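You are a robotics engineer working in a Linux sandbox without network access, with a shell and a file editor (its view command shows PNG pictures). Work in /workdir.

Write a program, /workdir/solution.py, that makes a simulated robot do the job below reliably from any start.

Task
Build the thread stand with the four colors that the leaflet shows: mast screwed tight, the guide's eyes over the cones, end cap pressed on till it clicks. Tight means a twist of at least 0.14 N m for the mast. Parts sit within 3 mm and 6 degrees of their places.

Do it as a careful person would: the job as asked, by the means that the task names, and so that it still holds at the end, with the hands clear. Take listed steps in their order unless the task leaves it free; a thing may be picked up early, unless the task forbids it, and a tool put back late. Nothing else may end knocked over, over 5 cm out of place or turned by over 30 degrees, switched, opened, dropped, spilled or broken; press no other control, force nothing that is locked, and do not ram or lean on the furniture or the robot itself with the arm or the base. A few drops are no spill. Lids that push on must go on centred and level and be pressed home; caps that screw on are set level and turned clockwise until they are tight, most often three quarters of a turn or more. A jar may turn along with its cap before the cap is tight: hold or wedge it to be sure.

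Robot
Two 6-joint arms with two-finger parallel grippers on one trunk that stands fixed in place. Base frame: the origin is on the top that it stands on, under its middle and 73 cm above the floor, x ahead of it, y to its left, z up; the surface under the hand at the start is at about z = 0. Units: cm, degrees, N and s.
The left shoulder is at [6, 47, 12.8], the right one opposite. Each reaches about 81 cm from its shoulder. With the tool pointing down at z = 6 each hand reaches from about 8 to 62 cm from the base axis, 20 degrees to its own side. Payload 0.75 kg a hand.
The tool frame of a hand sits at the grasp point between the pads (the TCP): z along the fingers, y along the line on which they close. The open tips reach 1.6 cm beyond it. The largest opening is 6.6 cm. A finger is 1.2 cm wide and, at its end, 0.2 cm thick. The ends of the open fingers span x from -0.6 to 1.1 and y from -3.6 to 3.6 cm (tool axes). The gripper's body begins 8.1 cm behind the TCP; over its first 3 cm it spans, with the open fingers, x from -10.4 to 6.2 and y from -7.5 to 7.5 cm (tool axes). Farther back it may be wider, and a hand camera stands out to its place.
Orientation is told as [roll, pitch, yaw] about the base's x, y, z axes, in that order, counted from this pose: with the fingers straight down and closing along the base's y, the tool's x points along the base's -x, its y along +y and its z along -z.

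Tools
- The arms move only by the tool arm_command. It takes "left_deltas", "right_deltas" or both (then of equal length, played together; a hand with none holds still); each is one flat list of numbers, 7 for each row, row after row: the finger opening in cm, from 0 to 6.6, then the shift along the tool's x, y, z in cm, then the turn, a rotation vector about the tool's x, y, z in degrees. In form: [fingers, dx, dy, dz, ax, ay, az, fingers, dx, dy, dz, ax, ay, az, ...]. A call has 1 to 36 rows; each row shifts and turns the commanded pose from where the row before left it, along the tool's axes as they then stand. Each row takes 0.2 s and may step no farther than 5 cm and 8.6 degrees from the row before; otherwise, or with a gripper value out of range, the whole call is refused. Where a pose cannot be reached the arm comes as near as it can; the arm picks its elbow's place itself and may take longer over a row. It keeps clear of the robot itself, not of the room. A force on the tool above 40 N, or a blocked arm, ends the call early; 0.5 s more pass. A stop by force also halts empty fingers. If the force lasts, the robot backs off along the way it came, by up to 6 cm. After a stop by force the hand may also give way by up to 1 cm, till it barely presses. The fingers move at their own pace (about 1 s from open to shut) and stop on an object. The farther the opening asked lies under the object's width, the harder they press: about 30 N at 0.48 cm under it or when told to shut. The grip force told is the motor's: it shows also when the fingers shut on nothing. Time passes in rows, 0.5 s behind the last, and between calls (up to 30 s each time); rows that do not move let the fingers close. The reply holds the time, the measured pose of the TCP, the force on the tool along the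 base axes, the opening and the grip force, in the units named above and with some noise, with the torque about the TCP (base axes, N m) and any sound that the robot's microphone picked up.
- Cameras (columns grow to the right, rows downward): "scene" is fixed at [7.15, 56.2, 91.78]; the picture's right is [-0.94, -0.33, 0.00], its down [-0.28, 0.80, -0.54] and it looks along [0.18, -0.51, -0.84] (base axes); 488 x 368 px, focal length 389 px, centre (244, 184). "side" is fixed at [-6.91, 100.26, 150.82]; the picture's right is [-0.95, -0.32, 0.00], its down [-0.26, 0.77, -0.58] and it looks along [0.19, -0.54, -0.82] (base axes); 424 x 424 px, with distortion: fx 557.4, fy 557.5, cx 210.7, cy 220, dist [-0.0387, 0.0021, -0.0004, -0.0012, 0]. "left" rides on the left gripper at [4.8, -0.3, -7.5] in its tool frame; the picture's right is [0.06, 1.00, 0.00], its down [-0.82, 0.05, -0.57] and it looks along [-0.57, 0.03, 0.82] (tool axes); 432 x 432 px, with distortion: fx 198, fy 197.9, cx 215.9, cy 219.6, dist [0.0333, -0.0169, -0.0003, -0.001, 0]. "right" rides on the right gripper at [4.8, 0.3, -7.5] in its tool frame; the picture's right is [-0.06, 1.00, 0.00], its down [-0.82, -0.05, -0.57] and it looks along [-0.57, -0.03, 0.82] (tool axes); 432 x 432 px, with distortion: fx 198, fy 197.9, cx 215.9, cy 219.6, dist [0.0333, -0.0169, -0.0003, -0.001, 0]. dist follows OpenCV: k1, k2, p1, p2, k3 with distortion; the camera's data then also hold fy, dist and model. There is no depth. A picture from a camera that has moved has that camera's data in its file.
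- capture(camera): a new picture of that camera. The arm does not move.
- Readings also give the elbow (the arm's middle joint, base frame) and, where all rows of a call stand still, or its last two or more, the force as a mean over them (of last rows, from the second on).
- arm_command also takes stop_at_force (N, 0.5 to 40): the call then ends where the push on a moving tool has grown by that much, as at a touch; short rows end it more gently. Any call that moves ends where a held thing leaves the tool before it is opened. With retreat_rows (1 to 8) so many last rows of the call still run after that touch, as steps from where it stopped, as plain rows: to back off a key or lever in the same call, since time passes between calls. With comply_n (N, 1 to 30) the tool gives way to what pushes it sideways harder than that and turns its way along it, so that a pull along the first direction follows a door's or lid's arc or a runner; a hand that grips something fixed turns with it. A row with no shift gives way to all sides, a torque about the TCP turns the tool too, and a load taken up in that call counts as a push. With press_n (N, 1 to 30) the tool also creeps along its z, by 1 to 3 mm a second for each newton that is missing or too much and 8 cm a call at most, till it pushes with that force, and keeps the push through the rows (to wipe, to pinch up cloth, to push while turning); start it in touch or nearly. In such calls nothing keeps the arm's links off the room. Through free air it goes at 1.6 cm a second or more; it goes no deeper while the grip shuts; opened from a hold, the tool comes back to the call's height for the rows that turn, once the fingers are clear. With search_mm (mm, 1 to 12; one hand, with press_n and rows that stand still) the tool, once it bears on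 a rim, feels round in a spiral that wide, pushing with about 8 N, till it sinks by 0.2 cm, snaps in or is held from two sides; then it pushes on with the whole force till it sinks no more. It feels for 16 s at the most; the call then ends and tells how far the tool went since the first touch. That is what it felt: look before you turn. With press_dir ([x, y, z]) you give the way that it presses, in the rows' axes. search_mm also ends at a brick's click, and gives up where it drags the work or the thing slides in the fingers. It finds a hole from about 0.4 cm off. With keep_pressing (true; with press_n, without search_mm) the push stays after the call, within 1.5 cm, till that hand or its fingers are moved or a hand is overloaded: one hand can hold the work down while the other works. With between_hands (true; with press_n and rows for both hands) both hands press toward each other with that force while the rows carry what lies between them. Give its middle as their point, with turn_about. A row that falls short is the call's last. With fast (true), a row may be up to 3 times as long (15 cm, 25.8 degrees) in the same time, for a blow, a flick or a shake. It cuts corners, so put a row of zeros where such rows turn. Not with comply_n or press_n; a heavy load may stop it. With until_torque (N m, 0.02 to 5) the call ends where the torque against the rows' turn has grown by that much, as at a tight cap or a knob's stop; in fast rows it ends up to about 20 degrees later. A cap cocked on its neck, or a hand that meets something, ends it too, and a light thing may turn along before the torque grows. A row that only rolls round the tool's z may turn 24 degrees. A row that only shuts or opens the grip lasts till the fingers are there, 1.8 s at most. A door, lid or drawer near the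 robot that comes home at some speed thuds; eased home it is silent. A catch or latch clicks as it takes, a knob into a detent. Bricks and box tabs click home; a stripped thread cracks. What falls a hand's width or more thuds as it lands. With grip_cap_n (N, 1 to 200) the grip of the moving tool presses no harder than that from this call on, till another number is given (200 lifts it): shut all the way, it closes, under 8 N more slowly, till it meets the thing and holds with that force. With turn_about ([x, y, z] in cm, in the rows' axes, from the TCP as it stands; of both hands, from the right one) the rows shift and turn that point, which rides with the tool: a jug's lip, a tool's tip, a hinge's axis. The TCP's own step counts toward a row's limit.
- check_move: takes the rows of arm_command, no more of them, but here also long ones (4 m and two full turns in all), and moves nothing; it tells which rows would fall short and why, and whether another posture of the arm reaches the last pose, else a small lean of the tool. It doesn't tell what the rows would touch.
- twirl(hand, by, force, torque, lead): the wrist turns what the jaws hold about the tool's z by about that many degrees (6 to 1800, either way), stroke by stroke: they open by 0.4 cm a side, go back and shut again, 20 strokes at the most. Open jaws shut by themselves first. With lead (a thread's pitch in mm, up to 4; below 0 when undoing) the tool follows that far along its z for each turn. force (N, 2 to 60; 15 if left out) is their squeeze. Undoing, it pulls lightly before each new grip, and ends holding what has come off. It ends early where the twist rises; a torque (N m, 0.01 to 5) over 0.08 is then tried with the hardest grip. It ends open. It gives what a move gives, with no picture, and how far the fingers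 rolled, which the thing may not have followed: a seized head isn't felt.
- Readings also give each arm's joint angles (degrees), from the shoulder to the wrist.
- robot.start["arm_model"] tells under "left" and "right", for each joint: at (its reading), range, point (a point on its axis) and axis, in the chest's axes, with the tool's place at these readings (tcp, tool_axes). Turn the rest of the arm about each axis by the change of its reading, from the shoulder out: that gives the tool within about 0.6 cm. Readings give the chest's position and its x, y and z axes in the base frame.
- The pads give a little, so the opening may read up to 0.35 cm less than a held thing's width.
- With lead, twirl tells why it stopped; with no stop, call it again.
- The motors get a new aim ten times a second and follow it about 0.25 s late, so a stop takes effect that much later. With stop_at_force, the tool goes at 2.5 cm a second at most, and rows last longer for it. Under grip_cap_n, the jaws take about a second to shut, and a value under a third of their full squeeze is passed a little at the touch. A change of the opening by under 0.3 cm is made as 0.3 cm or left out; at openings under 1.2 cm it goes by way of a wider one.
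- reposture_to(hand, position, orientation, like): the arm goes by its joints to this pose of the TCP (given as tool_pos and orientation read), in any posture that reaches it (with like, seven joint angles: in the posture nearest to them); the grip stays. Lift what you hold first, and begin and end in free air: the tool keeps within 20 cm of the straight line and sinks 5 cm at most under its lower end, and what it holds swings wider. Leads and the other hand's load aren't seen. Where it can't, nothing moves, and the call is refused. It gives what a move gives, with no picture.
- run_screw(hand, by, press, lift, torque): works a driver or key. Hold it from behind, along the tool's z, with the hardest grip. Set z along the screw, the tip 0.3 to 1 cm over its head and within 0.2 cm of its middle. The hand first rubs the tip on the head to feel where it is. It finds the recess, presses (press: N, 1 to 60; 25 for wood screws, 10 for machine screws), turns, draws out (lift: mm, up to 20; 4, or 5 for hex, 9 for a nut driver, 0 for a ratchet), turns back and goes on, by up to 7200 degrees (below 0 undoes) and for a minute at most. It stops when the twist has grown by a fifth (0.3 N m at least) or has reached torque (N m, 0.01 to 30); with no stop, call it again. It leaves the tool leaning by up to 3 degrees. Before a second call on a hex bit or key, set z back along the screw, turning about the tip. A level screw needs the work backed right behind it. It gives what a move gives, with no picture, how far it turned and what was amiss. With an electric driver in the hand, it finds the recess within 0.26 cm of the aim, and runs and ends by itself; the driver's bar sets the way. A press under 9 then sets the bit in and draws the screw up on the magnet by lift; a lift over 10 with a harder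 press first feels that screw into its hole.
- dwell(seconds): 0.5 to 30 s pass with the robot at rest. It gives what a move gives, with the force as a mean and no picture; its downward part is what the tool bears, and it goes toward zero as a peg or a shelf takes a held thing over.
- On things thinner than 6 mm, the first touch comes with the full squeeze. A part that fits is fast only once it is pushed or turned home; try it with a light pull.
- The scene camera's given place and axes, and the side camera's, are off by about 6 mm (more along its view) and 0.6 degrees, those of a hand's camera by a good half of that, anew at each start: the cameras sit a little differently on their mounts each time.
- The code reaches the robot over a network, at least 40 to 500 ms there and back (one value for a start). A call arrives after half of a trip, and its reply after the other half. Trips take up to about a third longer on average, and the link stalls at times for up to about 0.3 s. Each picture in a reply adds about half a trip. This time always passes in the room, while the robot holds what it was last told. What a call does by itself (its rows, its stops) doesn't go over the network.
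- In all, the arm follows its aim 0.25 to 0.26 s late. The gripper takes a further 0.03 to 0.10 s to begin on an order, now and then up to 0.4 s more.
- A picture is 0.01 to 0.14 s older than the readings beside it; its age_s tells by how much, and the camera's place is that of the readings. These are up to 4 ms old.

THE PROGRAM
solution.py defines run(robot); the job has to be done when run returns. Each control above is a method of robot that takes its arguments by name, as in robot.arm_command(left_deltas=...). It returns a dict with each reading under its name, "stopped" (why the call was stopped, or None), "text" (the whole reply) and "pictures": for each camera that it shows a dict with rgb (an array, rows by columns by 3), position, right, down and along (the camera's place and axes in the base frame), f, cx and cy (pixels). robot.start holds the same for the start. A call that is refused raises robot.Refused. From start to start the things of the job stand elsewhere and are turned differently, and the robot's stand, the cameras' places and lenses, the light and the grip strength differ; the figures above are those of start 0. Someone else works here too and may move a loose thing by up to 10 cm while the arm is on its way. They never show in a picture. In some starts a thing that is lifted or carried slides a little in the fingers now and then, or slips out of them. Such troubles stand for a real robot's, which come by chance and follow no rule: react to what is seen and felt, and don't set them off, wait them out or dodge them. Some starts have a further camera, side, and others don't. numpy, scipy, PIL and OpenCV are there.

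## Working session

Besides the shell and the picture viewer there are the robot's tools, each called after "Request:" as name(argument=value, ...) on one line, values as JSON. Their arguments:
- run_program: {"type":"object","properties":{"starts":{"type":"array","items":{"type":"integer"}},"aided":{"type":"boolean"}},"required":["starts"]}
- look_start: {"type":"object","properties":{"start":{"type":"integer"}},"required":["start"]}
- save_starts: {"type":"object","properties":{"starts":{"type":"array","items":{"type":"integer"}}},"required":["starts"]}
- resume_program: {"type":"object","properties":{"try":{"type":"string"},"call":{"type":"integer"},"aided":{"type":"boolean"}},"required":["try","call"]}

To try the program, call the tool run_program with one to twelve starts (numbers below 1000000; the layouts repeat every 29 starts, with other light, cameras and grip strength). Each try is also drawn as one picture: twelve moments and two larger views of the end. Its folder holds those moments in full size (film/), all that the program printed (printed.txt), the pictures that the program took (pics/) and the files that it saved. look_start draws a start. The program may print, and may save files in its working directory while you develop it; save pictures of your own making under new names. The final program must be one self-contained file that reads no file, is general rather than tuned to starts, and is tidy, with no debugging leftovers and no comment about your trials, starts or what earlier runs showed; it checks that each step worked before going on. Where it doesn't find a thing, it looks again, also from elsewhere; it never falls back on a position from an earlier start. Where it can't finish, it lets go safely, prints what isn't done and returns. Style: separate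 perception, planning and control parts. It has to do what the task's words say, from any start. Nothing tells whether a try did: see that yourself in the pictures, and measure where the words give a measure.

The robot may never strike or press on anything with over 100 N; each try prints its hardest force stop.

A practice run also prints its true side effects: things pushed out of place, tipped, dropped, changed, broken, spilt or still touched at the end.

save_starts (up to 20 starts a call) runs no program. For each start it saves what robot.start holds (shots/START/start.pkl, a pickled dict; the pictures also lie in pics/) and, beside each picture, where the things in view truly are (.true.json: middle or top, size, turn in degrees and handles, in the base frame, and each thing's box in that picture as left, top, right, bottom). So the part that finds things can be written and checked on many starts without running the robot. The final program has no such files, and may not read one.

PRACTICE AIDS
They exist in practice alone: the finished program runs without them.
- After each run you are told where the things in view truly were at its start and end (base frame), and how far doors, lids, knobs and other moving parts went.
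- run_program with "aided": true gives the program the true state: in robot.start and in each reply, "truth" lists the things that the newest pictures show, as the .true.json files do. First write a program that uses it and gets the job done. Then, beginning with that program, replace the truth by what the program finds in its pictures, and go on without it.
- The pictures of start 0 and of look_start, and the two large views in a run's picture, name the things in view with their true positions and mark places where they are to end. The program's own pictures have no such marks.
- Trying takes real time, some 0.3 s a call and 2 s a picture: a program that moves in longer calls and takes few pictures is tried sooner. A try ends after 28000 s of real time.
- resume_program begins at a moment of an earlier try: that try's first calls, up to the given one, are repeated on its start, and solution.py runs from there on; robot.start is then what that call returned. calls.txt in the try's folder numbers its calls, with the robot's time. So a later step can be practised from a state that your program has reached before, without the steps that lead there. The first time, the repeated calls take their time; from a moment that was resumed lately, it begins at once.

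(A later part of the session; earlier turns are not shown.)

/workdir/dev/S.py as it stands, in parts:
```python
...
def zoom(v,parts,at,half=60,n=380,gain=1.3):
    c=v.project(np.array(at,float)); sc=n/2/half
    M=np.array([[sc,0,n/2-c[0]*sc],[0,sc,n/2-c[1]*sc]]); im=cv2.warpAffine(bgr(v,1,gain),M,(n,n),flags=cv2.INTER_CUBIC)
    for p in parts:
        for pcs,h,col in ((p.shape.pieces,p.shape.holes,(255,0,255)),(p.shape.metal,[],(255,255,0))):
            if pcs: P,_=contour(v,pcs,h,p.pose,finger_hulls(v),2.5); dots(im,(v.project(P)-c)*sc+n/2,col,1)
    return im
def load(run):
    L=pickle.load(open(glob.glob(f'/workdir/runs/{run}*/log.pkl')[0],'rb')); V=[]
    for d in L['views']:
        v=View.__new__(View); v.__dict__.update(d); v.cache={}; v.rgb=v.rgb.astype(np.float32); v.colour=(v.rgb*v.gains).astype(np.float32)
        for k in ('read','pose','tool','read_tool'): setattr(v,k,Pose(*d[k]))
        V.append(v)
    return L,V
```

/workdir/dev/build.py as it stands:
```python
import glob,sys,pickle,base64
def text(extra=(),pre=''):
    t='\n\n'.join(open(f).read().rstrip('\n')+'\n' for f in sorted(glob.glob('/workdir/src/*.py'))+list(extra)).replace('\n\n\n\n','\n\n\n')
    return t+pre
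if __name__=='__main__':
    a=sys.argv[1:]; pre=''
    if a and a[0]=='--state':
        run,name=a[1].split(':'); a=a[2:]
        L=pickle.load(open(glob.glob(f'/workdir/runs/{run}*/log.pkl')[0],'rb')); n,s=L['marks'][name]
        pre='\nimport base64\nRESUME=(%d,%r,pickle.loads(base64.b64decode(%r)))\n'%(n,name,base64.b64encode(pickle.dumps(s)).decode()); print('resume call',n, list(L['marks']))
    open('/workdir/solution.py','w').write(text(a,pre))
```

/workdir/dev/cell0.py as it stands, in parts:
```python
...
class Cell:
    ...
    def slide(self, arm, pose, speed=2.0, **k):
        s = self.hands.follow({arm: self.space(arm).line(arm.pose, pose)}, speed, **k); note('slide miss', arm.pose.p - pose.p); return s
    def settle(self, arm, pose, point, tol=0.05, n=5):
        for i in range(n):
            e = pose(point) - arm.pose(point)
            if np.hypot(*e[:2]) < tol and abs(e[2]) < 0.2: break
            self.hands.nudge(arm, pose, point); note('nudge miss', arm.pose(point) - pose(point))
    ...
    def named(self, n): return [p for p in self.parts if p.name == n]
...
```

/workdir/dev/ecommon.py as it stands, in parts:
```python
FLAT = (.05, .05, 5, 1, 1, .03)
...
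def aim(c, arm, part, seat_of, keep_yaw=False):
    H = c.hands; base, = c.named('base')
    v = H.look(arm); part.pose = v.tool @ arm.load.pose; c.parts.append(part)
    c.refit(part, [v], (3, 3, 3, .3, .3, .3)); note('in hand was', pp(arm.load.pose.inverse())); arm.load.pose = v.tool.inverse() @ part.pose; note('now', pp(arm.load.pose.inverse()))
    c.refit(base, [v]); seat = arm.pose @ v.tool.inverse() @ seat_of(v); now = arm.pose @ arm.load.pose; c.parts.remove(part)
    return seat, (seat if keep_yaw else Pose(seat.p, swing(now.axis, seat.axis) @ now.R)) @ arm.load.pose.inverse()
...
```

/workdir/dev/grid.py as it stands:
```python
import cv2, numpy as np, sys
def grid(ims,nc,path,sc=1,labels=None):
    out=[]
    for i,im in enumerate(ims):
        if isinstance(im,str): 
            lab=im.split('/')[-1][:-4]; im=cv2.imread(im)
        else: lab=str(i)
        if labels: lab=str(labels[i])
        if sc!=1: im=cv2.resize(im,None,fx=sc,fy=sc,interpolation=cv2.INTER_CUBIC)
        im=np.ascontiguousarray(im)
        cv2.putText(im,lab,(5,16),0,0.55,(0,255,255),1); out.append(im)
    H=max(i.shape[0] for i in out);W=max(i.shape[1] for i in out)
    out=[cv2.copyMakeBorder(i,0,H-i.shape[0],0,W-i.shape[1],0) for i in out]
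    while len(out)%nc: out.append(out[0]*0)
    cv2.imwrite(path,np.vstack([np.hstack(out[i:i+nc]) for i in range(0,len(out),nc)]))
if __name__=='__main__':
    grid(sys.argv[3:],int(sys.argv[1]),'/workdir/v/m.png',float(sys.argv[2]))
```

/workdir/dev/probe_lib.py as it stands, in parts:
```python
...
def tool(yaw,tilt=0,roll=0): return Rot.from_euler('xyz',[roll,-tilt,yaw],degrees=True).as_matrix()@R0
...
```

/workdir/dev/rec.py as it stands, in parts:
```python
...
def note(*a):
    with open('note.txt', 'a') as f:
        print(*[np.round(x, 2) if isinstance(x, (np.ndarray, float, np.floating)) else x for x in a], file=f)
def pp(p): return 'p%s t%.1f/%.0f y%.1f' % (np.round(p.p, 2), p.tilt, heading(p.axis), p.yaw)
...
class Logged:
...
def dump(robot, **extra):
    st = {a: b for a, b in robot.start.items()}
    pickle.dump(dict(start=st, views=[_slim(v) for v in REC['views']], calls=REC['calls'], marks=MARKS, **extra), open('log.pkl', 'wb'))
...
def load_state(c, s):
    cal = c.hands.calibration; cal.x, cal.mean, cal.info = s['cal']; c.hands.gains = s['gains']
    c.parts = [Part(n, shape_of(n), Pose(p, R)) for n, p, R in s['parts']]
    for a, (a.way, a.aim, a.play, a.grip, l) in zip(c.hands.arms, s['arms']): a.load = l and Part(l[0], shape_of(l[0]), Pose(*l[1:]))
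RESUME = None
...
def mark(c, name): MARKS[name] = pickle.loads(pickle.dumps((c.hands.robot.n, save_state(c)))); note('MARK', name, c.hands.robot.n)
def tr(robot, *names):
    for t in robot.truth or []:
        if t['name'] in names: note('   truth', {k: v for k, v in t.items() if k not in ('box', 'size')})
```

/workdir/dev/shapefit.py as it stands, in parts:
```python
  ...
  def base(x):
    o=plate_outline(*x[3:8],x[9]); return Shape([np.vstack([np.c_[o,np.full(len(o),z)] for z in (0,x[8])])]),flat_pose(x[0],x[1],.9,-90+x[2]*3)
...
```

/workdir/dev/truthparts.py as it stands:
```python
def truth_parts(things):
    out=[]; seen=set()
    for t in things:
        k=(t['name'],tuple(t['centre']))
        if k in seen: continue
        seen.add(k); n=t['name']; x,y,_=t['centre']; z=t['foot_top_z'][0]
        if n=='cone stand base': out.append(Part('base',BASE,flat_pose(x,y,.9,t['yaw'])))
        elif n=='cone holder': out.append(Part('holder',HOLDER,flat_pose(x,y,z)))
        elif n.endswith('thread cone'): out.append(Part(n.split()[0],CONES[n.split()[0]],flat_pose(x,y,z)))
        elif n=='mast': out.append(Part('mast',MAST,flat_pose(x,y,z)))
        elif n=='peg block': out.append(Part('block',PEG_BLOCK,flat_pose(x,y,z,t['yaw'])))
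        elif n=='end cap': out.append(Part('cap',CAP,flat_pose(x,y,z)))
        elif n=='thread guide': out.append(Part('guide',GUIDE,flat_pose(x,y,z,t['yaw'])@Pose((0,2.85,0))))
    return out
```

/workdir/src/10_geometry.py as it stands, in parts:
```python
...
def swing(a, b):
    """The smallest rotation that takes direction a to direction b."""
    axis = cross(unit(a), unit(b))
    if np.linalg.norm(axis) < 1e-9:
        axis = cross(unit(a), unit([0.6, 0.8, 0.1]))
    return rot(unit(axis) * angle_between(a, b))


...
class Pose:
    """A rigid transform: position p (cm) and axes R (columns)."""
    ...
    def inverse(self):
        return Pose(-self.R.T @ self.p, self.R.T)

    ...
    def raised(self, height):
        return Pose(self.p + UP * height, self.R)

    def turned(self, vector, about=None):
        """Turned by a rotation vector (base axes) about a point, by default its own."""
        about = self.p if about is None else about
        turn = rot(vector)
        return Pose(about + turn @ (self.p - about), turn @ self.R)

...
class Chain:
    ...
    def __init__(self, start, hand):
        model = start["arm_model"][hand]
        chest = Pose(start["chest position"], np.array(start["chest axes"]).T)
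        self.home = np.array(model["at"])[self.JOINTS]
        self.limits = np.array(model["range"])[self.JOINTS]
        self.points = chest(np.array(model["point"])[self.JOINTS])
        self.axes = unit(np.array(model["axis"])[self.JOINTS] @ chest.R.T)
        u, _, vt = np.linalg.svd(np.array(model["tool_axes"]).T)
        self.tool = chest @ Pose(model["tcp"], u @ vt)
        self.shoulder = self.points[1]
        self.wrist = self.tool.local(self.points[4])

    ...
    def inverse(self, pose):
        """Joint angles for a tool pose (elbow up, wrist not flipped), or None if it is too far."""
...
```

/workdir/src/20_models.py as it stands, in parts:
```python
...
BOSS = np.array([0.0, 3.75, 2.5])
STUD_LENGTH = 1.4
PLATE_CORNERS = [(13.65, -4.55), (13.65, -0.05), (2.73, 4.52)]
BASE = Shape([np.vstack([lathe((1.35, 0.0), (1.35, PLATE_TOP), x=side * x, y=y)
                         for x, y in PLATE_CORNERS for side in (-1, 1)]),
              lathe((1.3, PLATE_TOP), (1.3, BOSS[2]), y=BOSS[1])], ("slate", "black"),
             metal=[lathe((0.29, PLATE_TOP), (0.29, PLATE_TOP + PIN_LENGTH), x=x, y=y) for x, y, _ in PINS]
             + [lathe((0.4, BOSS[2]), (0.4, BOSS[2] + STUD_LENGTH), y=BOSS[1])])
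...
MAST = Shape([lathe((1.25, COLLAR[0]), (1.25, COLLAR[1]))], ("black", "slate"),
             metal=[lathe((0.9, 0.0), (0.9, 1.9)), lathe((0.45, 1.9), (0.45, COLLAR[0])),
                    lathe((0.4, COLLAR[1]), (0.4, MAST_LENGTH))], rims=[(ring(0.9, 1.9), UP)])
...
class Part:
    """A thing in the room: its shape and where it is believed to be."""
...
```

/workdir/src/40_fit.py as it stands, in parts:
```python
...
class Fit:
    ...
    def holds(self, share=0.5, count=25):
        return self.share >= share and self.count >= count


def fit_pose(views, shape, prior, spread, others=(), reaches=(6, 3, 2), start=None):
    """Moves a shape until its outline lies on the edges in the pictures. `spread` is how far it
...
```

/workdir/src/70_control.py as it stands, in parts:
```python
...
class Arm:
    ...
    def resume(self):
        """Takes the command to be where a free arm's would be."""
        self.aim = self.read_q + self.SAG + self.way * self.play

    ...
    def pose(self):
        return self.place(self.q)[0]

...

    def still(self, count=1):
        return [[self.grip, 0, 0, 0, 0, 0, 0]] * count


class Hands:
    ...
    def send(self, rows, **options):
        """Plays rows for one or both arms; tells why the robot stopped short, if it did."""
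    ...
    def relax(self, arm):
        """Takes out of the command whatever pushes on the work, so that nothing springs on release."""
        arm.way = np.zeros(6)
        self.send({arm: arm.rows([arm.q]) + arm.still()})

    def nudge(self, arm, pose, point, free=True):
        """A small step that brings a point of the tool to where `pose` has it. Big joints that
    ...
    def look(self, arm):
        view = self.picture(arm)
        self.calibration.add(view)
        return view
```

```bash
cd /workdir; cat runs/012_start9/note.txt | cut -c1-420
```

```text
  #42 56.5s dwell {'seconds': 0.5} 
mast in hand [ 0.01 -0.18 19.56] [ 0.11  0.03 -0.04] 0.84
fit base [0] p[30.16  6.64  0.92] t0.0/-75 y-90.6 moved [ 0.   -0.14 -0.  ] 0.93 155
foot - seat [-0.71 -0.19  2.78] tilt 0.93
  #44 57.9s   l n2 [34.4, 7.7, 25.07] [-0.2, 2.4, -66.4] F[4.0, -5.9, 4.1] T[0.12, 0.13, -0.04] g2.47/33 
nudge miss [ 0.24 -0.09  0.26]
  #45 58.9s   l n1 [34.38, 7.65, 24.62] [-0.1, 2.6, -66.5] F[8.4, -10.3, 6.6] T[0.11, -0.14, -0.05] g2.47/33 
nudge miss [ 0.22 -0.06 -0.18]
  #46 59.8s   l n1 [34.14, 7.73, 24.63] [-0.6, 3.1, -66.7] F[4.2, -5.0, 0.5] T[-0.08, -0.15, 0.04] g2.47/33 
nudge miss [-0.24  0.11 -0.18]
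  #47 60.7s   l n1 [34.18, 7.6, 24.62] [-0.5, 2.7, -66.7] F[9.0, -11.8, 8.7] T[0.19, 0.19, -0.02] g2.47/33 
nudge miss [-0.12 -0.13 -0.19]
  #48 61.6s   l n1 [34.08, 7.7, 24.63] [0.0, 2.9, -66.8] F[9.3, -13.2, 5.4] T[-0.01, 0.09, -0.01] g2.47/33 
nudge miss [-0.08  0.1  -0.18]
mast in hand [ 0.12 -0.17 19.56] [ 0.1   0.06 -0.03] 0.82
fit base [1] p[30.17  6.6   0.91] t0.0/-89 y-90.6 moved [ 0.01 -0.04 -0.  ] 0.93 149
foot - seat [0.15 0.25 1.74] tilt 0.61
  #50 64.2s   l n6 [34.22, 7.85, 24.61] [-0.2, 1.4, -66.3] F[6.1, -8.6, 12.1] T[0.16, 0.21, -0.01] g2.47/33 
slide miss [-0.01  0.14  1.23]
TRIAL (0.3, 0) [ 0.5  -0.26  1.73] None [ 6.1 -8.6 12.1]
   truth {'name': 'mast', 'centre': [33.9, 7.2, 16.4], 'yaw': -152.0, 'tilt': 0, 'foot_top_z': [5.1, 27.6]}
  #52 65.7s   l n3 [34.38, 7.84, 26.09] [0.1, 2.2, -66.1] F[-8.5, 10.8, -7.4] T[-0.17, -0.06, -0.03] g2.47/33 
slide miss [0.14 0.14 0.59]
mast in hand [ 0.15  0.18 19.56] [ 0.1   0.02 -0.04] 0.66
fit base [3] p[30.17  6.59  0.91] t0.0/-89 y-90.6 moved [-0.   -0.01  0.  ] 0.95 160
foot - seat [0.88 0.4  3.21] tilt 1.45
  #54 67.3s   l n3 [34.14, 7.85, 24.64] [-1.7, 2.3, -66.7] F[5.4, -8.3, 7.2] T[0.11, -0.08, 0.04] g2.47/33 
nudge miss [ 0.08 -0.   -0.15]
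  #55 68.2s   l n1 [33.96, 7.82, 24.64] [-1.2, 2.1, -66.2] F[7.7, -11.0, 4.7] T[-0.05, 0.04, -0.02] g2.47/33 
nudge miss [ 0.07 -0.04 -0.15]
  #56 69.1s   l n1 [33.79, 7.88, 24.8] [-1.5, 2.4, -66.0] F[2.2, -3.1, -1.8] T[0.12, 0.0, 0.03] g2.47/32 
nudge miss [-0.24  0.08  0.  ]
  #57 69.9s   l n1 [33.96, 7.68, 24.87] [-1.2, 1.6, -65.9] F[5.0, -6.1, 1.4] T[0.1, 0.18, 0.0] g2.47/33 
nudge miss [ 0.13 -0.34  0.09]
  #58 70.8s   l n1 [33.81, 7.89, 24.83] [-1.2, 2.3, -65.7] F[4.2, -5.3, -0.3] T[-0.13, -0.05, 0.0] g2.47/33 
nudge miss [-0.12  0.09  0.04]
mast in hand [ 0.21  0.3  19.5 ] [ 0.11  0.09 -0.09] 0.61
fit base [4] p[30.17  6.6   0.92] t0.0/-89 y-90.6 moved [0.   0.01 0.  ] 0.93 151
foot - seat [-0.06  0.37  1.99] tilt 0.39
  #60 73.0s   l n6 [33.74, 8.15, 24.62] [-1.2, 1.0, -66.2] F[5.4, -7.2, 13.2] T[0.19, 0.18, -0.02] g2.47/33 
slide miss [-0.19  0.29  1.25]
TRIAL (0, 0.2) [0.01 0.14 1.75] None [ 5.4 -7.2 13.2]
   truth {'name': 'mast', 'centre': [33.3, 7.5, 16.4], 'yaw': -151.0, 'tilt': 2, 'foot_top_z': [5.1, 27.7]}
  #62 74.8s   l n3 [33.88, 8.1, 25.7] [-1.0, 2.2, -66.1] F[-6.6, 9.8, -6.5] T[-0.21, -0.1, -0.03] g2.47/33 
slide miss [-0.06  0.24  0.21]
mast in hand [ 0.44  0.2  19.57] [ 0.12  0.01 -0.02] 0.76
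fit base [6] p[30.18  6.61  0.92] t0.0/-90 y-90.6 moved [0.   0.01 0.  ] 0.91 156
foot - seat [-0.09  0.73  2.79] tilt 0.91
  #64 76.2s   l n2 [34.03, 7.54, 24.65] [-1.4, 2.0, -65.9] F[0.5, 0.8, 6.0] T[0.26, 0.08, 0.0] g2.47/33 
nudge miss [-0.05  0.16 -0.16]
  #65 77.2s   l n1 [34.02, 7.49, 24.63] [-1.4, 1.1, -66.0] F[8.1, -11.9, 6.9] T[0.24, -0.05, 0.03] g2.47/33 
nudge miss [ 0.07 -0.17 -0.17]
  #66 78.1s   l n1 [33.85, 7.62, 24.94] [-1.4, 1.3, -66.0] F[1.9, -2.4, -2.0] T[-0.02, 0.07, -0.05] g2.47/33 
nudge miss [-0.13  0.02  0.14]
  #67 79.0s   l n1 [33.92, 7.54, 24.71] [-1.3, 1.2, -66.0] F[7.1, -9.3, 3.9] T[0.11, 0.15, -0.04] g2.47/33 
nudge miss [-0.02 -0.08 -0.09]
  #68 79.8s   l n1 [33.89, 7.62, 24.76] [-1.3, 1.4, -66.0] F[0.6, -0.6, -4.0] T[-0.06, 0.02, -0.02] g2.47/33 
nudge miss [-0.07  0.07 -0.04]
mast in hand [ 0.7  -0.02 19.53] [ 0.1   0.06 -0.06] 0.67
fit base [7] p[30.17  6.59  0.92] t0.0/-91 y-90.6 moved [-0.   -0.03  0.  ] 0.92 151
foot - seat [-0.4  0.1  1.9] tilt 1.13
  #70 82.1s   l n6 [33.9, 7.66, 24.59] [-0.9, 0.0, -66.5] F[5.4, -8.0, 13.5] T[0.15, 0.22, 0.0] g2.47/33 
slide miss [-0.05  0.09  1.21]
TRIAL (0, -0.12) [ 0.26 -0.4   1.71] None [ 5.4 -8.  13.5]
   truth {'name': 'mast', 'centre': [33.4, 7.1, 16.4], 'yaw': -152.0, 'tilt': 2, 'foot_top_z': [5.1, 27.7]}
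  #72 83.7s   l n3 [33.98, 7.56, 25.91] [-1.1, 0.9, -66.2] F[-7.0, 10.2, -8.3] T[-0.13, -0.1, -0.03] g2.47/33 
slide miss [ 0.01 -0.    0.41]
mast in hand [ 0.37  0.46 19.56] [ 0.11  0.01 -0.03] 0.65
fit base [9] p[30.17  6.59  0.92] t0.0/-93 y-90.6 moved [-0.  0. -0.] 0.95 156
foot - seat [ 0.39 -0.16  3.02] tilt 1.12
  #74 85.1s   l n2 [33.94, 7.62, 24.15] [-2.1, 2.1, -65.9] F[8.9, -13.6, 4.4] T[0.15, 0.02, -0.01] g2.47/34 
nudge miss [-0.11  0.14 -0.65]
  #75 86.2s   l n2 [33.91, 7.71, 25.38] [-2.1, 1.3, -65.9] F[-2.2, 2.5, -4.6] T[-0.12, -0.11, 0.01] g2.47/33 
nudge miss [-0.04 -0.02  0.58]
  #76 87.3s   l n2 [34.05, 7.62, 24.25] [-2.1, 1.7, -65.9] F[9.4, -11.6, 4.2] T[0.17, 0.15, -0.01] g2.47/33 
nudge miss [ 0.05  0.02 -0.55]
  #77 88.4s   l n2 [33.94, 7.69, 24.94] [-2.2, 1.3, -66.0] F[-0.8, -1.6, -2.7] T[-0.13, -0.13, 0.01] g2.47/33 
nudge miss [-0.04 -0.05  0.15]
  #78 89.4s   l n1 [33.93, 7.78, 25.07] [-2.1, 1.4, -65.9] F[-0.6, 0.3, -5.0] T[-0.19, -0.06, -0.01] g2.47/32 
nudge miss [-0.03  0.09  0.27]
mast in hand [-0.06  0.54 19.38] [ 0.12  0.07 -0.21] 0.57
fit base [10] p[30.18  6.58  0.92] t0.0/-93 y-90.6 moved [ 0.01 -0.01  0.  ] 0.93 153
foot - seat [ 0.24 -0.23  2.34] tilt 1.33
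  #80 91.8s   l n7 [33.96, 7.78, 24.58] [-1.7, -0.2, -66.2] F[6.0, -8.3, 11.7] T[0.09, 0.11, -0.02] g2.47/33 
slide miss [0.01 0.1  1.21]
TRIAL (0, 0) [ 0.36 -0.37  1.71] None [ 6.  -8.3 11.7]
   truth {'name': 'mast', 'centre': [33.3, 7.4, 16.4], 'yaw': -151.0, 'tilt': 4, 'foot_top_z': [5.0, 27.7]}
  #82 94.3s   l n7 [33.93, 7.77, 24.57] [-1.5, -1.2, -66.2] F[3.6, -5.1, 20.5] T[0.19, 0.09, 0.01] g2.47/33 
slide miss [-0.01  0.09  1.71]
down [ 0.53 -0.67  1.73] [ 3.6 -5.1 20.5]
   truth {'name': 'mast', 'centre': [33.3, 7.4, 16.4], 'yaw': -151.0, 'tilt': 4, 'foot_top_z': [5.0, 27.7]}
MARK on 83
  #84 115.8s twirl {'hand': 'left', 'by': 360, 'force': 15, 'torque': 0.2, 'lead': 1.25} l n0 [33.37, 7.81, 23.58] [1.5, -2.0, 130.0] F[4.1, -5.9, 3.2] T[0.07, 0.13, 0.02] g0.03/0 the grip shut on nothing
    TEXT fingers rolled: 140.0 | strokes: 2 | stopped: the grip shut on nothing
after [-0.86 -0.93  0.69]
   truth {'name': 'cone stand base', 'centre': [29.8, 7.0, 4.8], 'yaw': -90.0, 'tilt': 0, 'foot_top_z': [0.9, 8.7]}
   truth {'name': 'mast', 'centre': [45.8, 0.6, 2.3], 'yaw': 62.0, 'tilt': 96, 'foot_top_z': [-0.5, 5.1]}
  #86 118.3s twirl {'hand': 'left', 'by': 360, 'force': 15, 'torque': 0.2, 'lead': 1.25} l n0 [33.37, 7.82, 23.57] [1.5, -2.0, 130.0] F[3.5, -5.2, 3.7] T[0.08, 0.13, 0.0] g0.03/0 the jaws are shut, and hold nothing
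    TEXT fingers rolled: 0.0 | strokes: 0 | stopped: the jaws are shut, and hold nothing
after [-0.86 -0.92  0.68]
   truth {'name': 'cone stand base', 'centre': [29.8, 7.0, 4.8], 'yaw': -90.0, 'tilt': 0, 'foot_top_z': [0.9, 8.7]}
   truth {'name': 'mast', 'centre': [45.8, 0.6, 2.3], 'yaw': 62.0, 'tilt': 96, 'foot_top_z': [-0.5, 5.1]}
  #88 120.8s twirl {'hand': 'left', 'by': 360, 'force': 15, 'torque': 0.2, 'lead': 1.25} l n0 [33.36, 7.83, 23.57] [1.5, -2.0, 130.0] F[3.3, -4.0, 2.8] T[0.07, 0.1, 0.0] g0.03/0 the jaws are shut, and hold nothing
    TEXT fingers rolled: 0.0 | strokes: 0 | stopped: the jaws are shut, and hold nothing
after [-0.87 -0.91  0.68]
   truth {'name': 'cone stand base', 'centre': [29.8, 7.0, 4.8], 'yaw': -90.0, 'tilt': 0, 'foot_top_z': [0.9, 8.7]}
   truth {'name': 'mast', 'centre': [45.8, 0.6, 2.3], 'yaw': 62.0, 'tilt': 96, 'foot_top_z': [-0.5, 5.1]}
CALLS 89
```

```bash
cd /workdir; cat > dev/t15.py <<'E'
from S import *
L,V=load('012'); n,s=L['marks']['on']
P={n:Pose(p,R) for n,p,R in s['parts']}; base=Part('b',BASE,P['base'])
at=P['base'](BOSS+[0,0,1.7])
W=[v for v in V if v.hand=='right'][:6]
ims=[zoom(v,[],at,24,300,1.6) for v in W[:4]]+[zoom(V[i],[],at,24,300,1.6) for i in (1,4,7,10)]
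cv2.imwrite('v/m.png',np.vstack([np.hstack(ims[:4])[::-1],np.hstack(ims[4:])]))
E
python3 dev/t15.py
```

```text
(no output)
```

View /workdir/v/m.png

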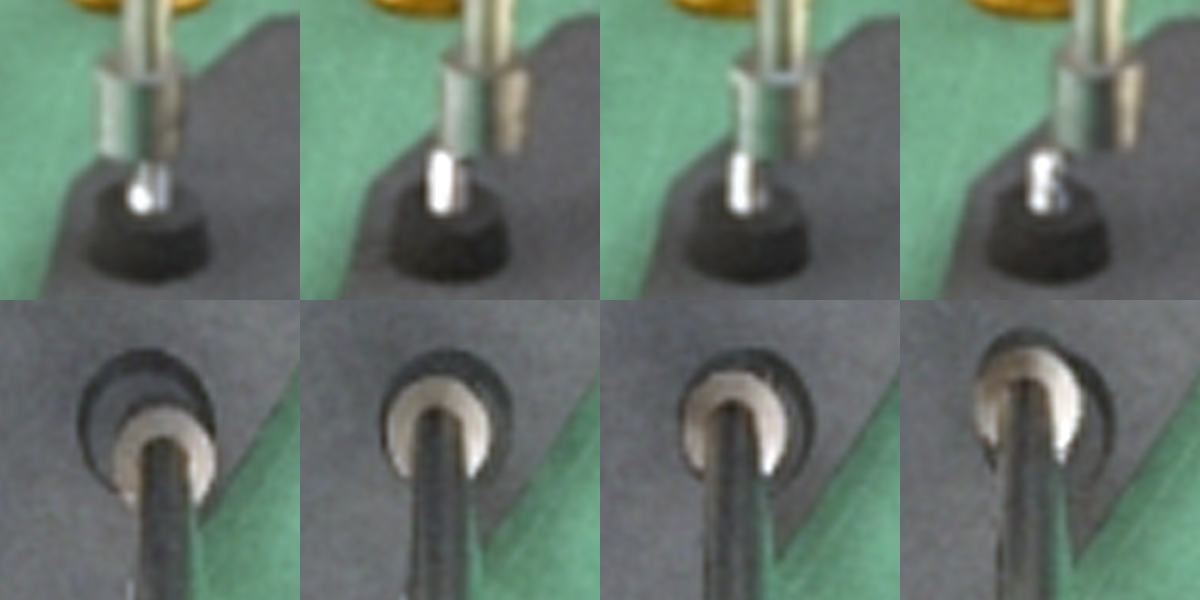

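```bash
cd /workdir; sed -i 's/^STUD_LENGTH = 1.4/STUD_LENGTH = 1.7/' src/20_models.py
cat >> dev/ecommon.py <<'E'
def begin(robot):
    robot = Logged(robot); c = Cell(robot); robot.n = RESUME[0]; load_state(c, RESUME[2]); return robot, c
def mast_aim(c, L):
    H = c.hands; base, = c.named('base'); v = H.look(L); p0 = v.tool @ L.load.pose
    f = max((fit_pose([v], MAST, p0, (3, 3, .01, 1, 1, .3), start=p0.turned(np.r_[d, 0], p0([0, 0, 19.6]))) for d in ((0, 0), (1, 0), (-1, 0), (0, 1), (0, -1))), key=lambda f: f.share)
    L.load.pose = v.tool.inverse() @ f.pose
    g = fit_pose([v], BASE, base.pose, FLAT); base.pose = g.pose if g.holds(.6) else base.pose
    seat = L.pose @ v.tool.inverse() @ base.pose @ Pose(BOSS); now = L.pose @ L.load.pose
    note('mast in hand', L.load.pose.p, L.load.pose([0, 0, 19.6]), f.share, 'foot - seat', now.p - seat.p, 'tilt', now.tilt, g.share)
    return seat, Pose(seat.p, swing(now.axis, seat.axis) @ now.R) @ L.load.pose.inverse()
E
cat > dev/e5.py <<'E'
def run(robot):
    robot, c = begin(robot); H = c.hands; L, R = H.arms; H.note(robot.dwell(seconds=.5))
    try:
        for i in range(8):
            seat, t = mast_aim(c, L); pt = L.load.pose.p
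            c.settle(L, t.raised(STUD_LENGTH + .9), pt, .07, 4); seat, t = mast_aim(c, L); pt = L.load.pose.p
            s = c.slide(L, t.raised(STUD_LENGTH - .9), .5, free=False); f = L.pose(pt) - seat.p; note('TRIAL', f, s, L.force); mast_aim(c, L); H.look(R); tr(robot, 'mast')
            if f[2] < 1.45: break
            c.slide(L, t.raised(STUD_LENGTH + 1.2), 1.0, free=False); L.resume()
        mark(c, 'on')
        c.slide(L, t.raised(0), .4, free=False); note('down', L.pose(pt) - seat.p, L.force); H.look(R); tr(robot, 'mast'); mark(c, 'down')
    except Exception: print(traceback.format_exc()[-900:])
    note('CALLS', robot.n); dump(robot)
E
python3 dev/build.py --state 011:hover dev/rec.py dev/truthparts.py dev/cell0.py dev/ecommon.py dev/e5.py
```

```text
resume call 41 ['surveyed', 'hover']
```

Request:
resume_program(try="011_start9", call=41, aided=true)

```text
start 9: the program ran to its end; ended at 65 s after 11 calls; force stops 0; side effects: cs mast is still touched; picture: runs/013_start9/film.png
truly, at the start (base frame, cm): cone stand base middle [29.8, 7.0, 4.8], turned -90.0 degrees; cone holder middle [26.0, 29.0, 3.0], turned -90.0 degrees; cone holder middle [26.0, 37.8, 3.0], turned -90.0 degrees; cone holder middle [35.3, 27.0, 3.0], turned 11.0 degrees; cone holder middle [43.0, 51.4, 3.0], turned -91.0 degrees; blue thread cone middle [33.3, -25.0, 6.1], turned -2.0 degrees; white thread cone middle [47.4, -17.2, 6.1], turned 55.0 degrees; black thread cone middle [44.3, -25.6, 6.1], turned -172.0 degrees; beige thread cone middle [35.0, -14.5, 6.1], turned -90.0 degrees; thread guide middle [43.2, 7.0, 1.6], turned -90.0 degrees; mast middle [27.0, 46.8, 13.8], turned -90.0 degrees; end cap middle [40.0, 43.1, 1.9],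 turned -10.0 degrees; green work board middle [34.5, 7.0, 0.5], turned -90.0 degrees; leaflet middle [59.9, 22.9, 13.3], turned -88.0 degrees; red thread cone middle [26.0, -23.5, 6.1], turned -90.0 degrees; peg block middle [27.0, 46.8, 2.5], turned -90.0 degrees
truly, at the end (base frame, cm): cone stand base middle [29.9, 7.0, 4.8], turned -90.0 degrees; cone holder middle [26.0, 29.0, 3.0], turned -90.0 degrees; cone holder middle [26.0, 37.8, 3.0], turned -90.0 degrees; cone holder middle [35.3, 27.0, 3.0], turned 11.0 degrees; cone holder middle [43.0, 51.4, 3.0], turned -91.0 degrees; blue thread cone middle [33.3, -25.0, 6.1], turned -2.0 degrees; white thread cone middle [47.4, -17.2, 6.1], turned 55.0 degrees; black thread cone middle [44.3, -25.6, 6.1], turned -172.0 degrees; beige thread cone middle [35.0, -14.5, 6.1], turned -90.0 degrees; thread guide middle [43.2, 7.0, 1.6], turned -90.0 degrees; mast middle [33.5, 7.0, 15.5], turned -152.0 degrees; end cap middle [40.0, 43.1, 1.9], turned -11.0 degrees; red thread cone middle [26.0, -23.5, 6.1], turned -90.0 degrees; green work board middle [34.5, 7.0, 0.5], turned -90.0 degrees; leaflet middle [59.9, 22.9, 13.3], turned -88.0 degrees
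```

```bash
cd /workdir; grep -v "^  #" runs/013_start9/note.txt | cut -c1-200
```

```text
mast in hand [ 0.   -0.19 19.56] [ 0.1   0.05 -0.04] 0.85 foot - seat [-0.73 -0.2   2.79] tilt 1.0 0.93
nudge miss [-0.    0.1  -0.35]
nudge miss [ 0.1  -0.22 -0.22]
nudge miss [-0.02 -0.   -0.12]
mast in hand [ 0.02 -0.15 19.58] [ 0.12  0.06 -0.02] 0.85 foot - seat [-0.01  0.03  2.47] tilt 0.15 0.93
slide miss [-0.12 -0.03  0.04]
TRIAL [-0.1  -0.1   0.84] None [  8.7 -14.1   4.5]
mast in hand [ 0.09 -0.05 19.57] [ 0.12  0.04 -0.03] 0.77 foot - seat [-0.09  0.01  0.85] tilt 0.34 0.92
   truth {'name': 'mast', 'centre': [33.5, 7.0, 15.5], 'yaw': -152.0, 'tilt': 0, 'foot_top_z': [4.2, 26.7]}
MARK on 50
slide miss [-0.14  0.    0.84]
down [ 0.1  -0.42  0.84] [  8.2 -13.    8.9]
   truth {'name': 'mast', 'centre': [33.5, 7.0, 15.5], 'yaw': -152.0, 'tilt': 0, 'foot_top_z': [4.2, 26.7]}
MARK down 52
CALLS 52
```

```bash
cd /workdir; cat > dev/e5.py <<'E'
def run(robot):
    robot, c = begin(robot); H = c.hands; L, R = H.arms; H.note(robot.dwell(seconds=.5))
    try:
        base, = c.named('base'); seat = base.pose @ Pose(BOSS); pt = L.load.pose.p
        for i in range(8):
            r = H.note(robot.twirl(hand='left', by=280, force=15, torque=.2, lead=2.0)); note('after', L.pose.p - seat.p, pp(L.pose)); H.look(R); H.look(L); tr(robot, 'mast', 'cone stand base')
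            if 'twist' in r['text'] or 'nothing' in r['text']: break
        mark(c, 'tight')
    except Exception: print(traceback.format_exc()[-900:])
    note('CALLS', robot.n); dump(robot)
E
python3 dev/build.py --state 013:on dev/rec.py dev/truthparts.py dev/cell0.py dev/ecommon.py dev/e5.py
```

```text
resume call 50 ['on', 'down']
```

Request:
resume_program(try="013_start9", call=50, aided=true)

```text
start 9: the program ran to its end; ended at 401 s after 25 calls; force stops 0; side effects: cs mast is still touched; picture: runs/014_start9/film.png
truly, at the start (base frame, cm): cone stand base middle [29.8, 7.0, 4.8], turned -90.0 degrees; cone holder middle [26.0, 29.0, 3.0], turned -90.0 degrees; cone holder middle [26.0, 37.8, 3.0], turned -90.0 degrees; cone holder middle [35.3, 27.0, 3.0], turned 11.0 degrees; cone holder middle [43.0, 51.4, 3.0], turned -91.0 degrees; blue thread cone middle [33.3, -25.0, 6.1], turned -2.0 degrees; white thread cone middle [47.4, -17.2, 6.1], turned 55.0 degrees; black thread cone middle [44.3, -25.6, 6.1], turned -172.0 degrees; beige thread cone middle [35.0, -14.5, 6.1], turned -90.0 degrees; thread guide middle [43.2, 7.0, 1.6], turned -90.0 degrees; mast middle [27.0, 46.8, 13.8], turned -90.0 degrees; end cap middle [40.0, 43.1, 1.9], turned -10.0 degrees; green work board middle [34.5, 7.0, 0.5], turned -90.0 degrees; leaflet middle [59.9, 22.9, 13.3], turned -88.0 degrees; red thread cone middle [26.0, -23.5, 6.1], turned -90.0 degrees; peg block middle [27.0, 46.8, 2.5], turned -90.0 degrees
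truly, at the end (base frame, cm): cone stand base middle [29.9, 7.0, 4.8], turned -90.0 degrees; cone holder middle [26.0, 29.0, 3.0], turned -90.0 degrees; cone holder middle [26.0, 37.8, 3.0], turned -90.0 degrees; cone holder middle [35.3, 27.0, 3.0], turned 11.0 degrees; cone holder middle [43.0, 51.4, 3.0], turned -91.0 degrees; blue thread cone middle [33.3, -25.0, 6.1], turned -2.0 degrees; white thread cone middle [47.4, -17.2, 6.1], turned 55.0 degrees; black thread cone middle [44.3, -25.6, 6.1], turned -172.0 degrees; beige thread cone middle [35.0, -14.5, 6.1], turned -90.0 degrees; thread guide middle [43.2, 7.0, 1.6], turned -90.0 degrees; mast middle [33.6, 7.0, 15.0], turned 17.0 degrees; end cap middle [40.0, 43.1, 1.9], turned -11.0 degrees; red thread cone middle [26.0, -23.5, 6.1], turned -90.0 degrees; green work board middle [34.5, 7.0, 0.5], turned -90.0 degrees; leaflet middle [59.9, 22.9, 13.3], turned -88.0 degrees
```

```bash
cd /workdir; cat runs/014_start9/note.txt | cut -c1-330
```

```text
  #51 64.2s dwell {'seconds': 0.5} 
  #52 91.0s twirl {'hand': 'left', 'by': 280, 'force': 15, 'torque': 0.2, 'lead': 2.0} l n0 [33.8, 7.71, 23.31] [-1.7, -0.6, -166.2] F[-1.6, 0.6, -2.8] T[-0.18, -0.04, 0.01] g3.93/0 
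    TEXT fingers rolled: 280.0 | strokes: 4
after [-0.16 -0.07 19.98] p[33.81  6.51 23.4 ] t179.2/-20 y19.3
   truth {'name': 'cone stand base', 'centre': [29.9, 7.0, 4.8], 'yaw': -90.0, 'tilt': 0, 'foot_top_z': [0.9, 8.7]}
   truth {'name': 'mast', 'centre': [33.6, 7.0, 15.4], 'yaw': -71.0, 'tilt': 0, 'foot_top_z': [4.1, 26.6]}
  #55 120.1s twirl {'hand': 'left', 'by': 280, 'force': 15, 'torque': 0.2, 'lead': 2.0} l n0 [33.76, 7.73, 23.35] [-0.2, -2.0, 130.7] F[2.4, -3.2, 1.0] T[0.09, 0.17, 0.03] g2.52/13 the arm has no room for the strokes
    TEXT fingers rolled: 64.0 | strokes: 4 | stopped: the arm has no room for the strokes
after [-0.2  -0.05 20.01] p[33.78  6.53 23.43] t179.4/-10 y-43.8
   truth {'name': 'cone stand base', 'centre': [29.9, 7.0, 4.8], 'yaw': -90.0, 'tilt': 0, 'foot_top_z': [0.9, 8.7]}
   truth {'name': 'mast', 'centre': [33.6, 7.0, 15.3], 'yaw': -134.0, 'tilt': 0, 'foot_top_z': [4.1, 26.6]}
  #58 180.9s twirl {'hand': 'left', 'by': 280, 'force': 15, 'torque': 0.2, 'lead': 2.0} l n0 [33.82, 7.71, 22.96] [-1.2, -2.0, 152.4] F[-1.5, -0.5, -1.2] T[-0.12, -0.05, -0.02] g5.90/0 
    TEXT fingers rolled: 270.0 | strokes: 5
after [-0.11 -0.06 19.64] p[33.86  6.52 23.06] t179.5/23 y-22.2
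   truth {'name': 'cone stand base', 'centre': [29.9, 7.0, 4.8], 'yaw': -90.0, 'tilt': 0, 'foot_top_z': [0.9, 8.7]}
   truth {'name': 'mast', 'centre': [33.6, 7.0, 15.3], 'yaw': -42.0, 'tilt': 0, 'foot_top_z': [4.0, 26.5]}
  #61 219.5s twirl {'hand': 'left', 'by': 280, 'force': 15, 'torque': 0.2, 'lead': 2.0} l n0 [33.71, 7.79, 22.7] [-0.9, -2.7, 130.0] F[6.1, -8.7, 8.7] T[0.02, 0.23, 0.03] g2.39/13 the arm has no room for the strokes
    TEXT fingers rolled: 96.0 | strokes: 5 | stopped: the arm has no room for the strokes
after [-0.2   0.03 19.38] p[33.78  6.61 22.79] t179.0/54 y-44.6
   truth {'name': 'cone stand base', 'centre': [29.9, 7.0, 4.8], 'yaw': -90.0, 'tilt': 0, 'foot_top_z': [0.9, 8.7]}
   truth {'name': 'mast', 'centre': [33.5, 7.0, 15.2], 'yaw': -134.0, 'tilt': 0, 'foot_top_z': [4.0, 26.5]}
  #64 270.3s twirl {'hand': 'left', 'by': 280, 'force': 15, 'torque': 0.2, 'lead': 2.0} l n0 [33.79, 7.66, 22.59] [-3.0, 0.3, -147.9] F[-5.6, 7.0, -3.6] T[-0.12, -0.04, 0.02] g3.77/0 
    TEXT fingers rolled: 280.0 | strokes: 5
after [-0.12 -0.11 19.28] p[33.86  6.47 22.69] t179.1/68 y37.6
   truth {'name': 'cone stand base', 'centre': [29.9, 7.0, 4.8], 'yaw': -90.0, 'tilt': 0, 'foot_top_z': [0.9, 8.7]}
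   truth {'name': 'mast', 'centre': [33.6, 7.0, 15.1], 'yaw': -52.0, 'tilt': 0, 'foot_top_z': [3.9, 26.4]}
  #67 304.3s twirl {'hand': 'left', 'by': 280, 'force': 15, 'torque': 0.2, 'lead': 2.0} l n0 [33.66, 7.77, 22.97] [-1.4, -3.1, 141.0] F[-6.3, 9.0, -2.3] T[-0.22, -0.09, 0.04] g2.52/13 the arm has no room for the strokes
    TEXT fingers rolled: 63.0 | strokes: 4 | stopped: the arm has no room for the strokes
after [-0.24  0.01 19.64] p[33.73  6.59 23.05] t178.8/85 y-33.6
   truth {'name': 'cone stand base', 'centre': [29.9, 7.0, 4.8], 'yaw': -90.0, 'tilt': 0, 'foot_top_z': [0.9, 8.7]}
   truth {'name': 'mast', 'centre': [33.6, 7.0, 15.1], 'yaw': -113.0, 'tilt': 0, 'foot_top_z': [3.9, 26.4]}
  #70 382.0s twirl {'hand': 'left', 'by': 280, 'force': 15, 'torque': 0.2, 'lead': 2.0} l n0 [34.1, 7.13, 26.34] [-0.7, -3.7, 130.0] F[0.0, -0.4, -1.3] T[-0.07, -0.01, 0.0] g6.60/0 the force on the tool changed by as much as was asked; the commanded pose is now the measured one
    TEXT stopped: the force on the tool changed by as much as was asked; the commanded pose is now the measured one | fingers rolled: 234.0 | strokes: 5
after [ 0.16 -0.6  22.98] p[34.14  5.98 26.4 ] t178.5/99 y-44.5
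   truth {'name': 'cone stand base', 'centre': [29.9, 7.0, 4.8], 'yaw': -90.0, 'tilt': 0, 'foot_top_z': [0.9, 8.7]}
   truth {'name': 'mast', 'centre': [33.6, 7.0, 15.0], 'yaw': 15.0, 'tilt': 0, 'foot_top_z': [3.8, 26.3]}
  #73 400.3s twirl {'hand': 'left', 'by': 280, 'force': 15, 'torque': 0.2, 'lead': 2.0} l n0 [35.11, 7.9, 25.32] [-3.6, -1.4, -176.2] F[4.9, -5.5, 3.9] T[0.09, 0.08, 0.02] g0.00/16 the grip shut on nothing
    TEXT fingers rolled: 0.0 | strokes: 0 | stopped: the grip shut on nothing
after [ 1.21  0.16 21.98] p[35.19  6.74 25.39] t178.3/89 y9.3
   truth {'name': 'cone stand base', 'centre': [29.9, 7.0, 4.8], 'yaw': -90.0, 'tilt': 0, 'foot_top_z': [0.9, 8.7]}
   truth {'name': 'mast', 'centre': [33.6, 7.0, 15.0], 'yaw': 17.0, 'tilt': 0, 'foot_top_z': [3.8, 26.3]}
MARK tight 75
CALLS 75
```

```bash
cd /workdir; python3 - <<'E'
import pickle
st=pickle.load(open('shots/9/start.pkl','rb')); print(st['arm_model']['left']['range'], st['arm_model']['left']['axis'][-1], st['arm_model']['left']['tool_axes'])
p='src/70_control.py'; s=open(p).read()
s=s.replace('''    def still(self, count=1):''','''    def roll_rows(self, angle, step=23.5):
        """The rows that turn the last joint alone to this reading."""
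        turn = (angle - self.aim[5]) * np.sign(self.chain.axes[5] @ self.chain.tool.axis)
        count = int(abs(turn) / step) + 1
        self.aim[5] = angle
        return [[self.grip, 0, 0, 0, 0, 0, turn / count]] * count

    def still(self, count=1):''')
open(p,'w').write(s)
E
cat > dev/e5.py <<'E'
def run(robot):
    robot, c = begin(robot); H = c.hands; L, R = H.arms; H.note(robot.dwell(seconds=.5))
    try:
        base, = c.named('base'); seat = base.pose @ Pose(BOSS); pt = L.load.pose.p
        H.relax(L)
        for i in range(10):
            s = H.send({L: L.roll_rows(-160) + L.still(2)}, until_torque=.1); note('stroke', L.read_q, L.pose.p - seat.p); H.look(R); tr(robot, 'mast')
            if s: break
            L.grip = 4.2; rows = L.still() + L.roll_rows(160); H.send({L: rows}); note('back', L.read_q, L.pose.p - seat.p)
            if i == 2: H.nudge(L, L.pose.raised(-.5), np.zeros(3))
            L.grip = 0; H.send({L: L.still(2)}, grip_cap_n=12)
        mark(c, 'snug')
        L.grip = 4.2; H.send({L: L.still() + L.roll_rows(100)}); L.grip = 0; H.send({L: L.still(3)}, grip_cap_n=200)
        for i in range(16):
            H.send({L: L.roll_rows(L.aim[5] - 5) + L.still(3)}); note('tight', L.aim[5], L.read_q[5], L.torque); H.look(R); tr(robot, 'mast', 'cone stand base')
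    except Exception: print(traceback.format_exc()[-900:])
    note('CALLS', robot.n); dump(robot)
E
python3 dev/build.py --state 013:on dev/rec.py dev/truthparts.py dev/cell0.py dev/ecommon.py dev/e5.py
```

```text
[[-175.0, 175.0], [-104.0, 70.0], [0.0, 0.0], [2.0, 178.0], [-175.0, 175.0], [-105.0, 126.0], [-175.0, 175.0]] [0.0122, -0.0079, 0.9999] [[-0.9999, 0.0017, 0.0114], [0.0018, 1.0, 0.0079], [-0.0114, 0.0079, -0.9999]]
resume call 50 ['on', 'down']
```

Request:
resume_program(try="013_start9", call=50, aided=true)

```text
start 9: the program ran to its end; ended at 152 s after 59 calls; force stops 0; side effects: cs mast is still touched; picture: runs/015_start9/film.png
truly, at the start (base frame, cm): cone stand base middle [29.8, 7.0, 4.8], turned -90.0 degrees; cone holder middle [26.0, 29.0, 3.0], turned -90.0 degrees; cone holder middle [26.0, 37.8, 3.0], turned -90.0 degrees; cone holder middle [35.3, 27.0, 3.0], turned 11.0 degrees; cone holder middle [43.0, 51.4, 3.0], turned -91.0 degrees; blue thread cone middle [33.3, -25.0, 6.1], turned -2.0 degrees; white thread cone middle [47.4, -17.2, 6.1], turned 55.0 degrees; black thread cone middle [44.3, -25.6, 6.1], turned -172.0 degrees; beige thread cone middle [35.0, -14.5, 6.1], turned -90.0 degrees; thread guide middle [43.2, 7.0, 1.6], turned -90.0 degrees; mast middle [27.0, 46.8, 13.8], turned -90.0 degrees; end cap middle [40.0, 43.1, 1.9], turned -10.0 degrees; green work board middle [34.5, 7.0, 0.5], turned -90.0 degrees; leaflet middle [59.9, 22.9, 13.3], turned -88.0 degrees; red thread cone middle [26.0, -23.5, 6.1], turned -90.0 degrees; peg block middle [27.0, 46.8, 2.5], turned -90.0 degrees
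truly, at the end (base frame, cm): cone stand base middle [29.5, 7.2, 5.1], turned -89.0 degrees; cone holder middle [26.0, 29.1, 3.0], turned -90.0 degrees; cone holder middle [26.0, 37.9, 3.0], turned -90.0 degrees; cone holder middle [35.3, 27.1, 3.0], turned 11.0 degrees; cone holder middle [43.0, 51.5, 3.0], turned -91.0 degrees; blue thread cone middle [33.3, -24.9, 6.1], turned -2.0 degrees; white thread cone middle [47.4, -17.1, 6.1], turned 55.0 degrees; black thread cone middle [44.3, -25.5, 6.1], turned -172.0 degrees; beige thread cone middle [35.0, -14.4, 6.1], turned -90.0 degrees; thread guide middle [43.1, 7.1, 1.6], turned -90.0 degrees; mast middle [32.5, 7.3, 15.5], turned -166.0 degrees; end cap middle [40.0, 43.2, 1.9], turned -11.0 degrees; red thread cone middle [26.0, -23.4, 6.1], turned -90.0 degrees; green work board middle [34.5, 7.1, 0.5], turned -90.0 degrees; leaflet middle [59.9, 22.9, 13.3], turned -88.0 degrees
```

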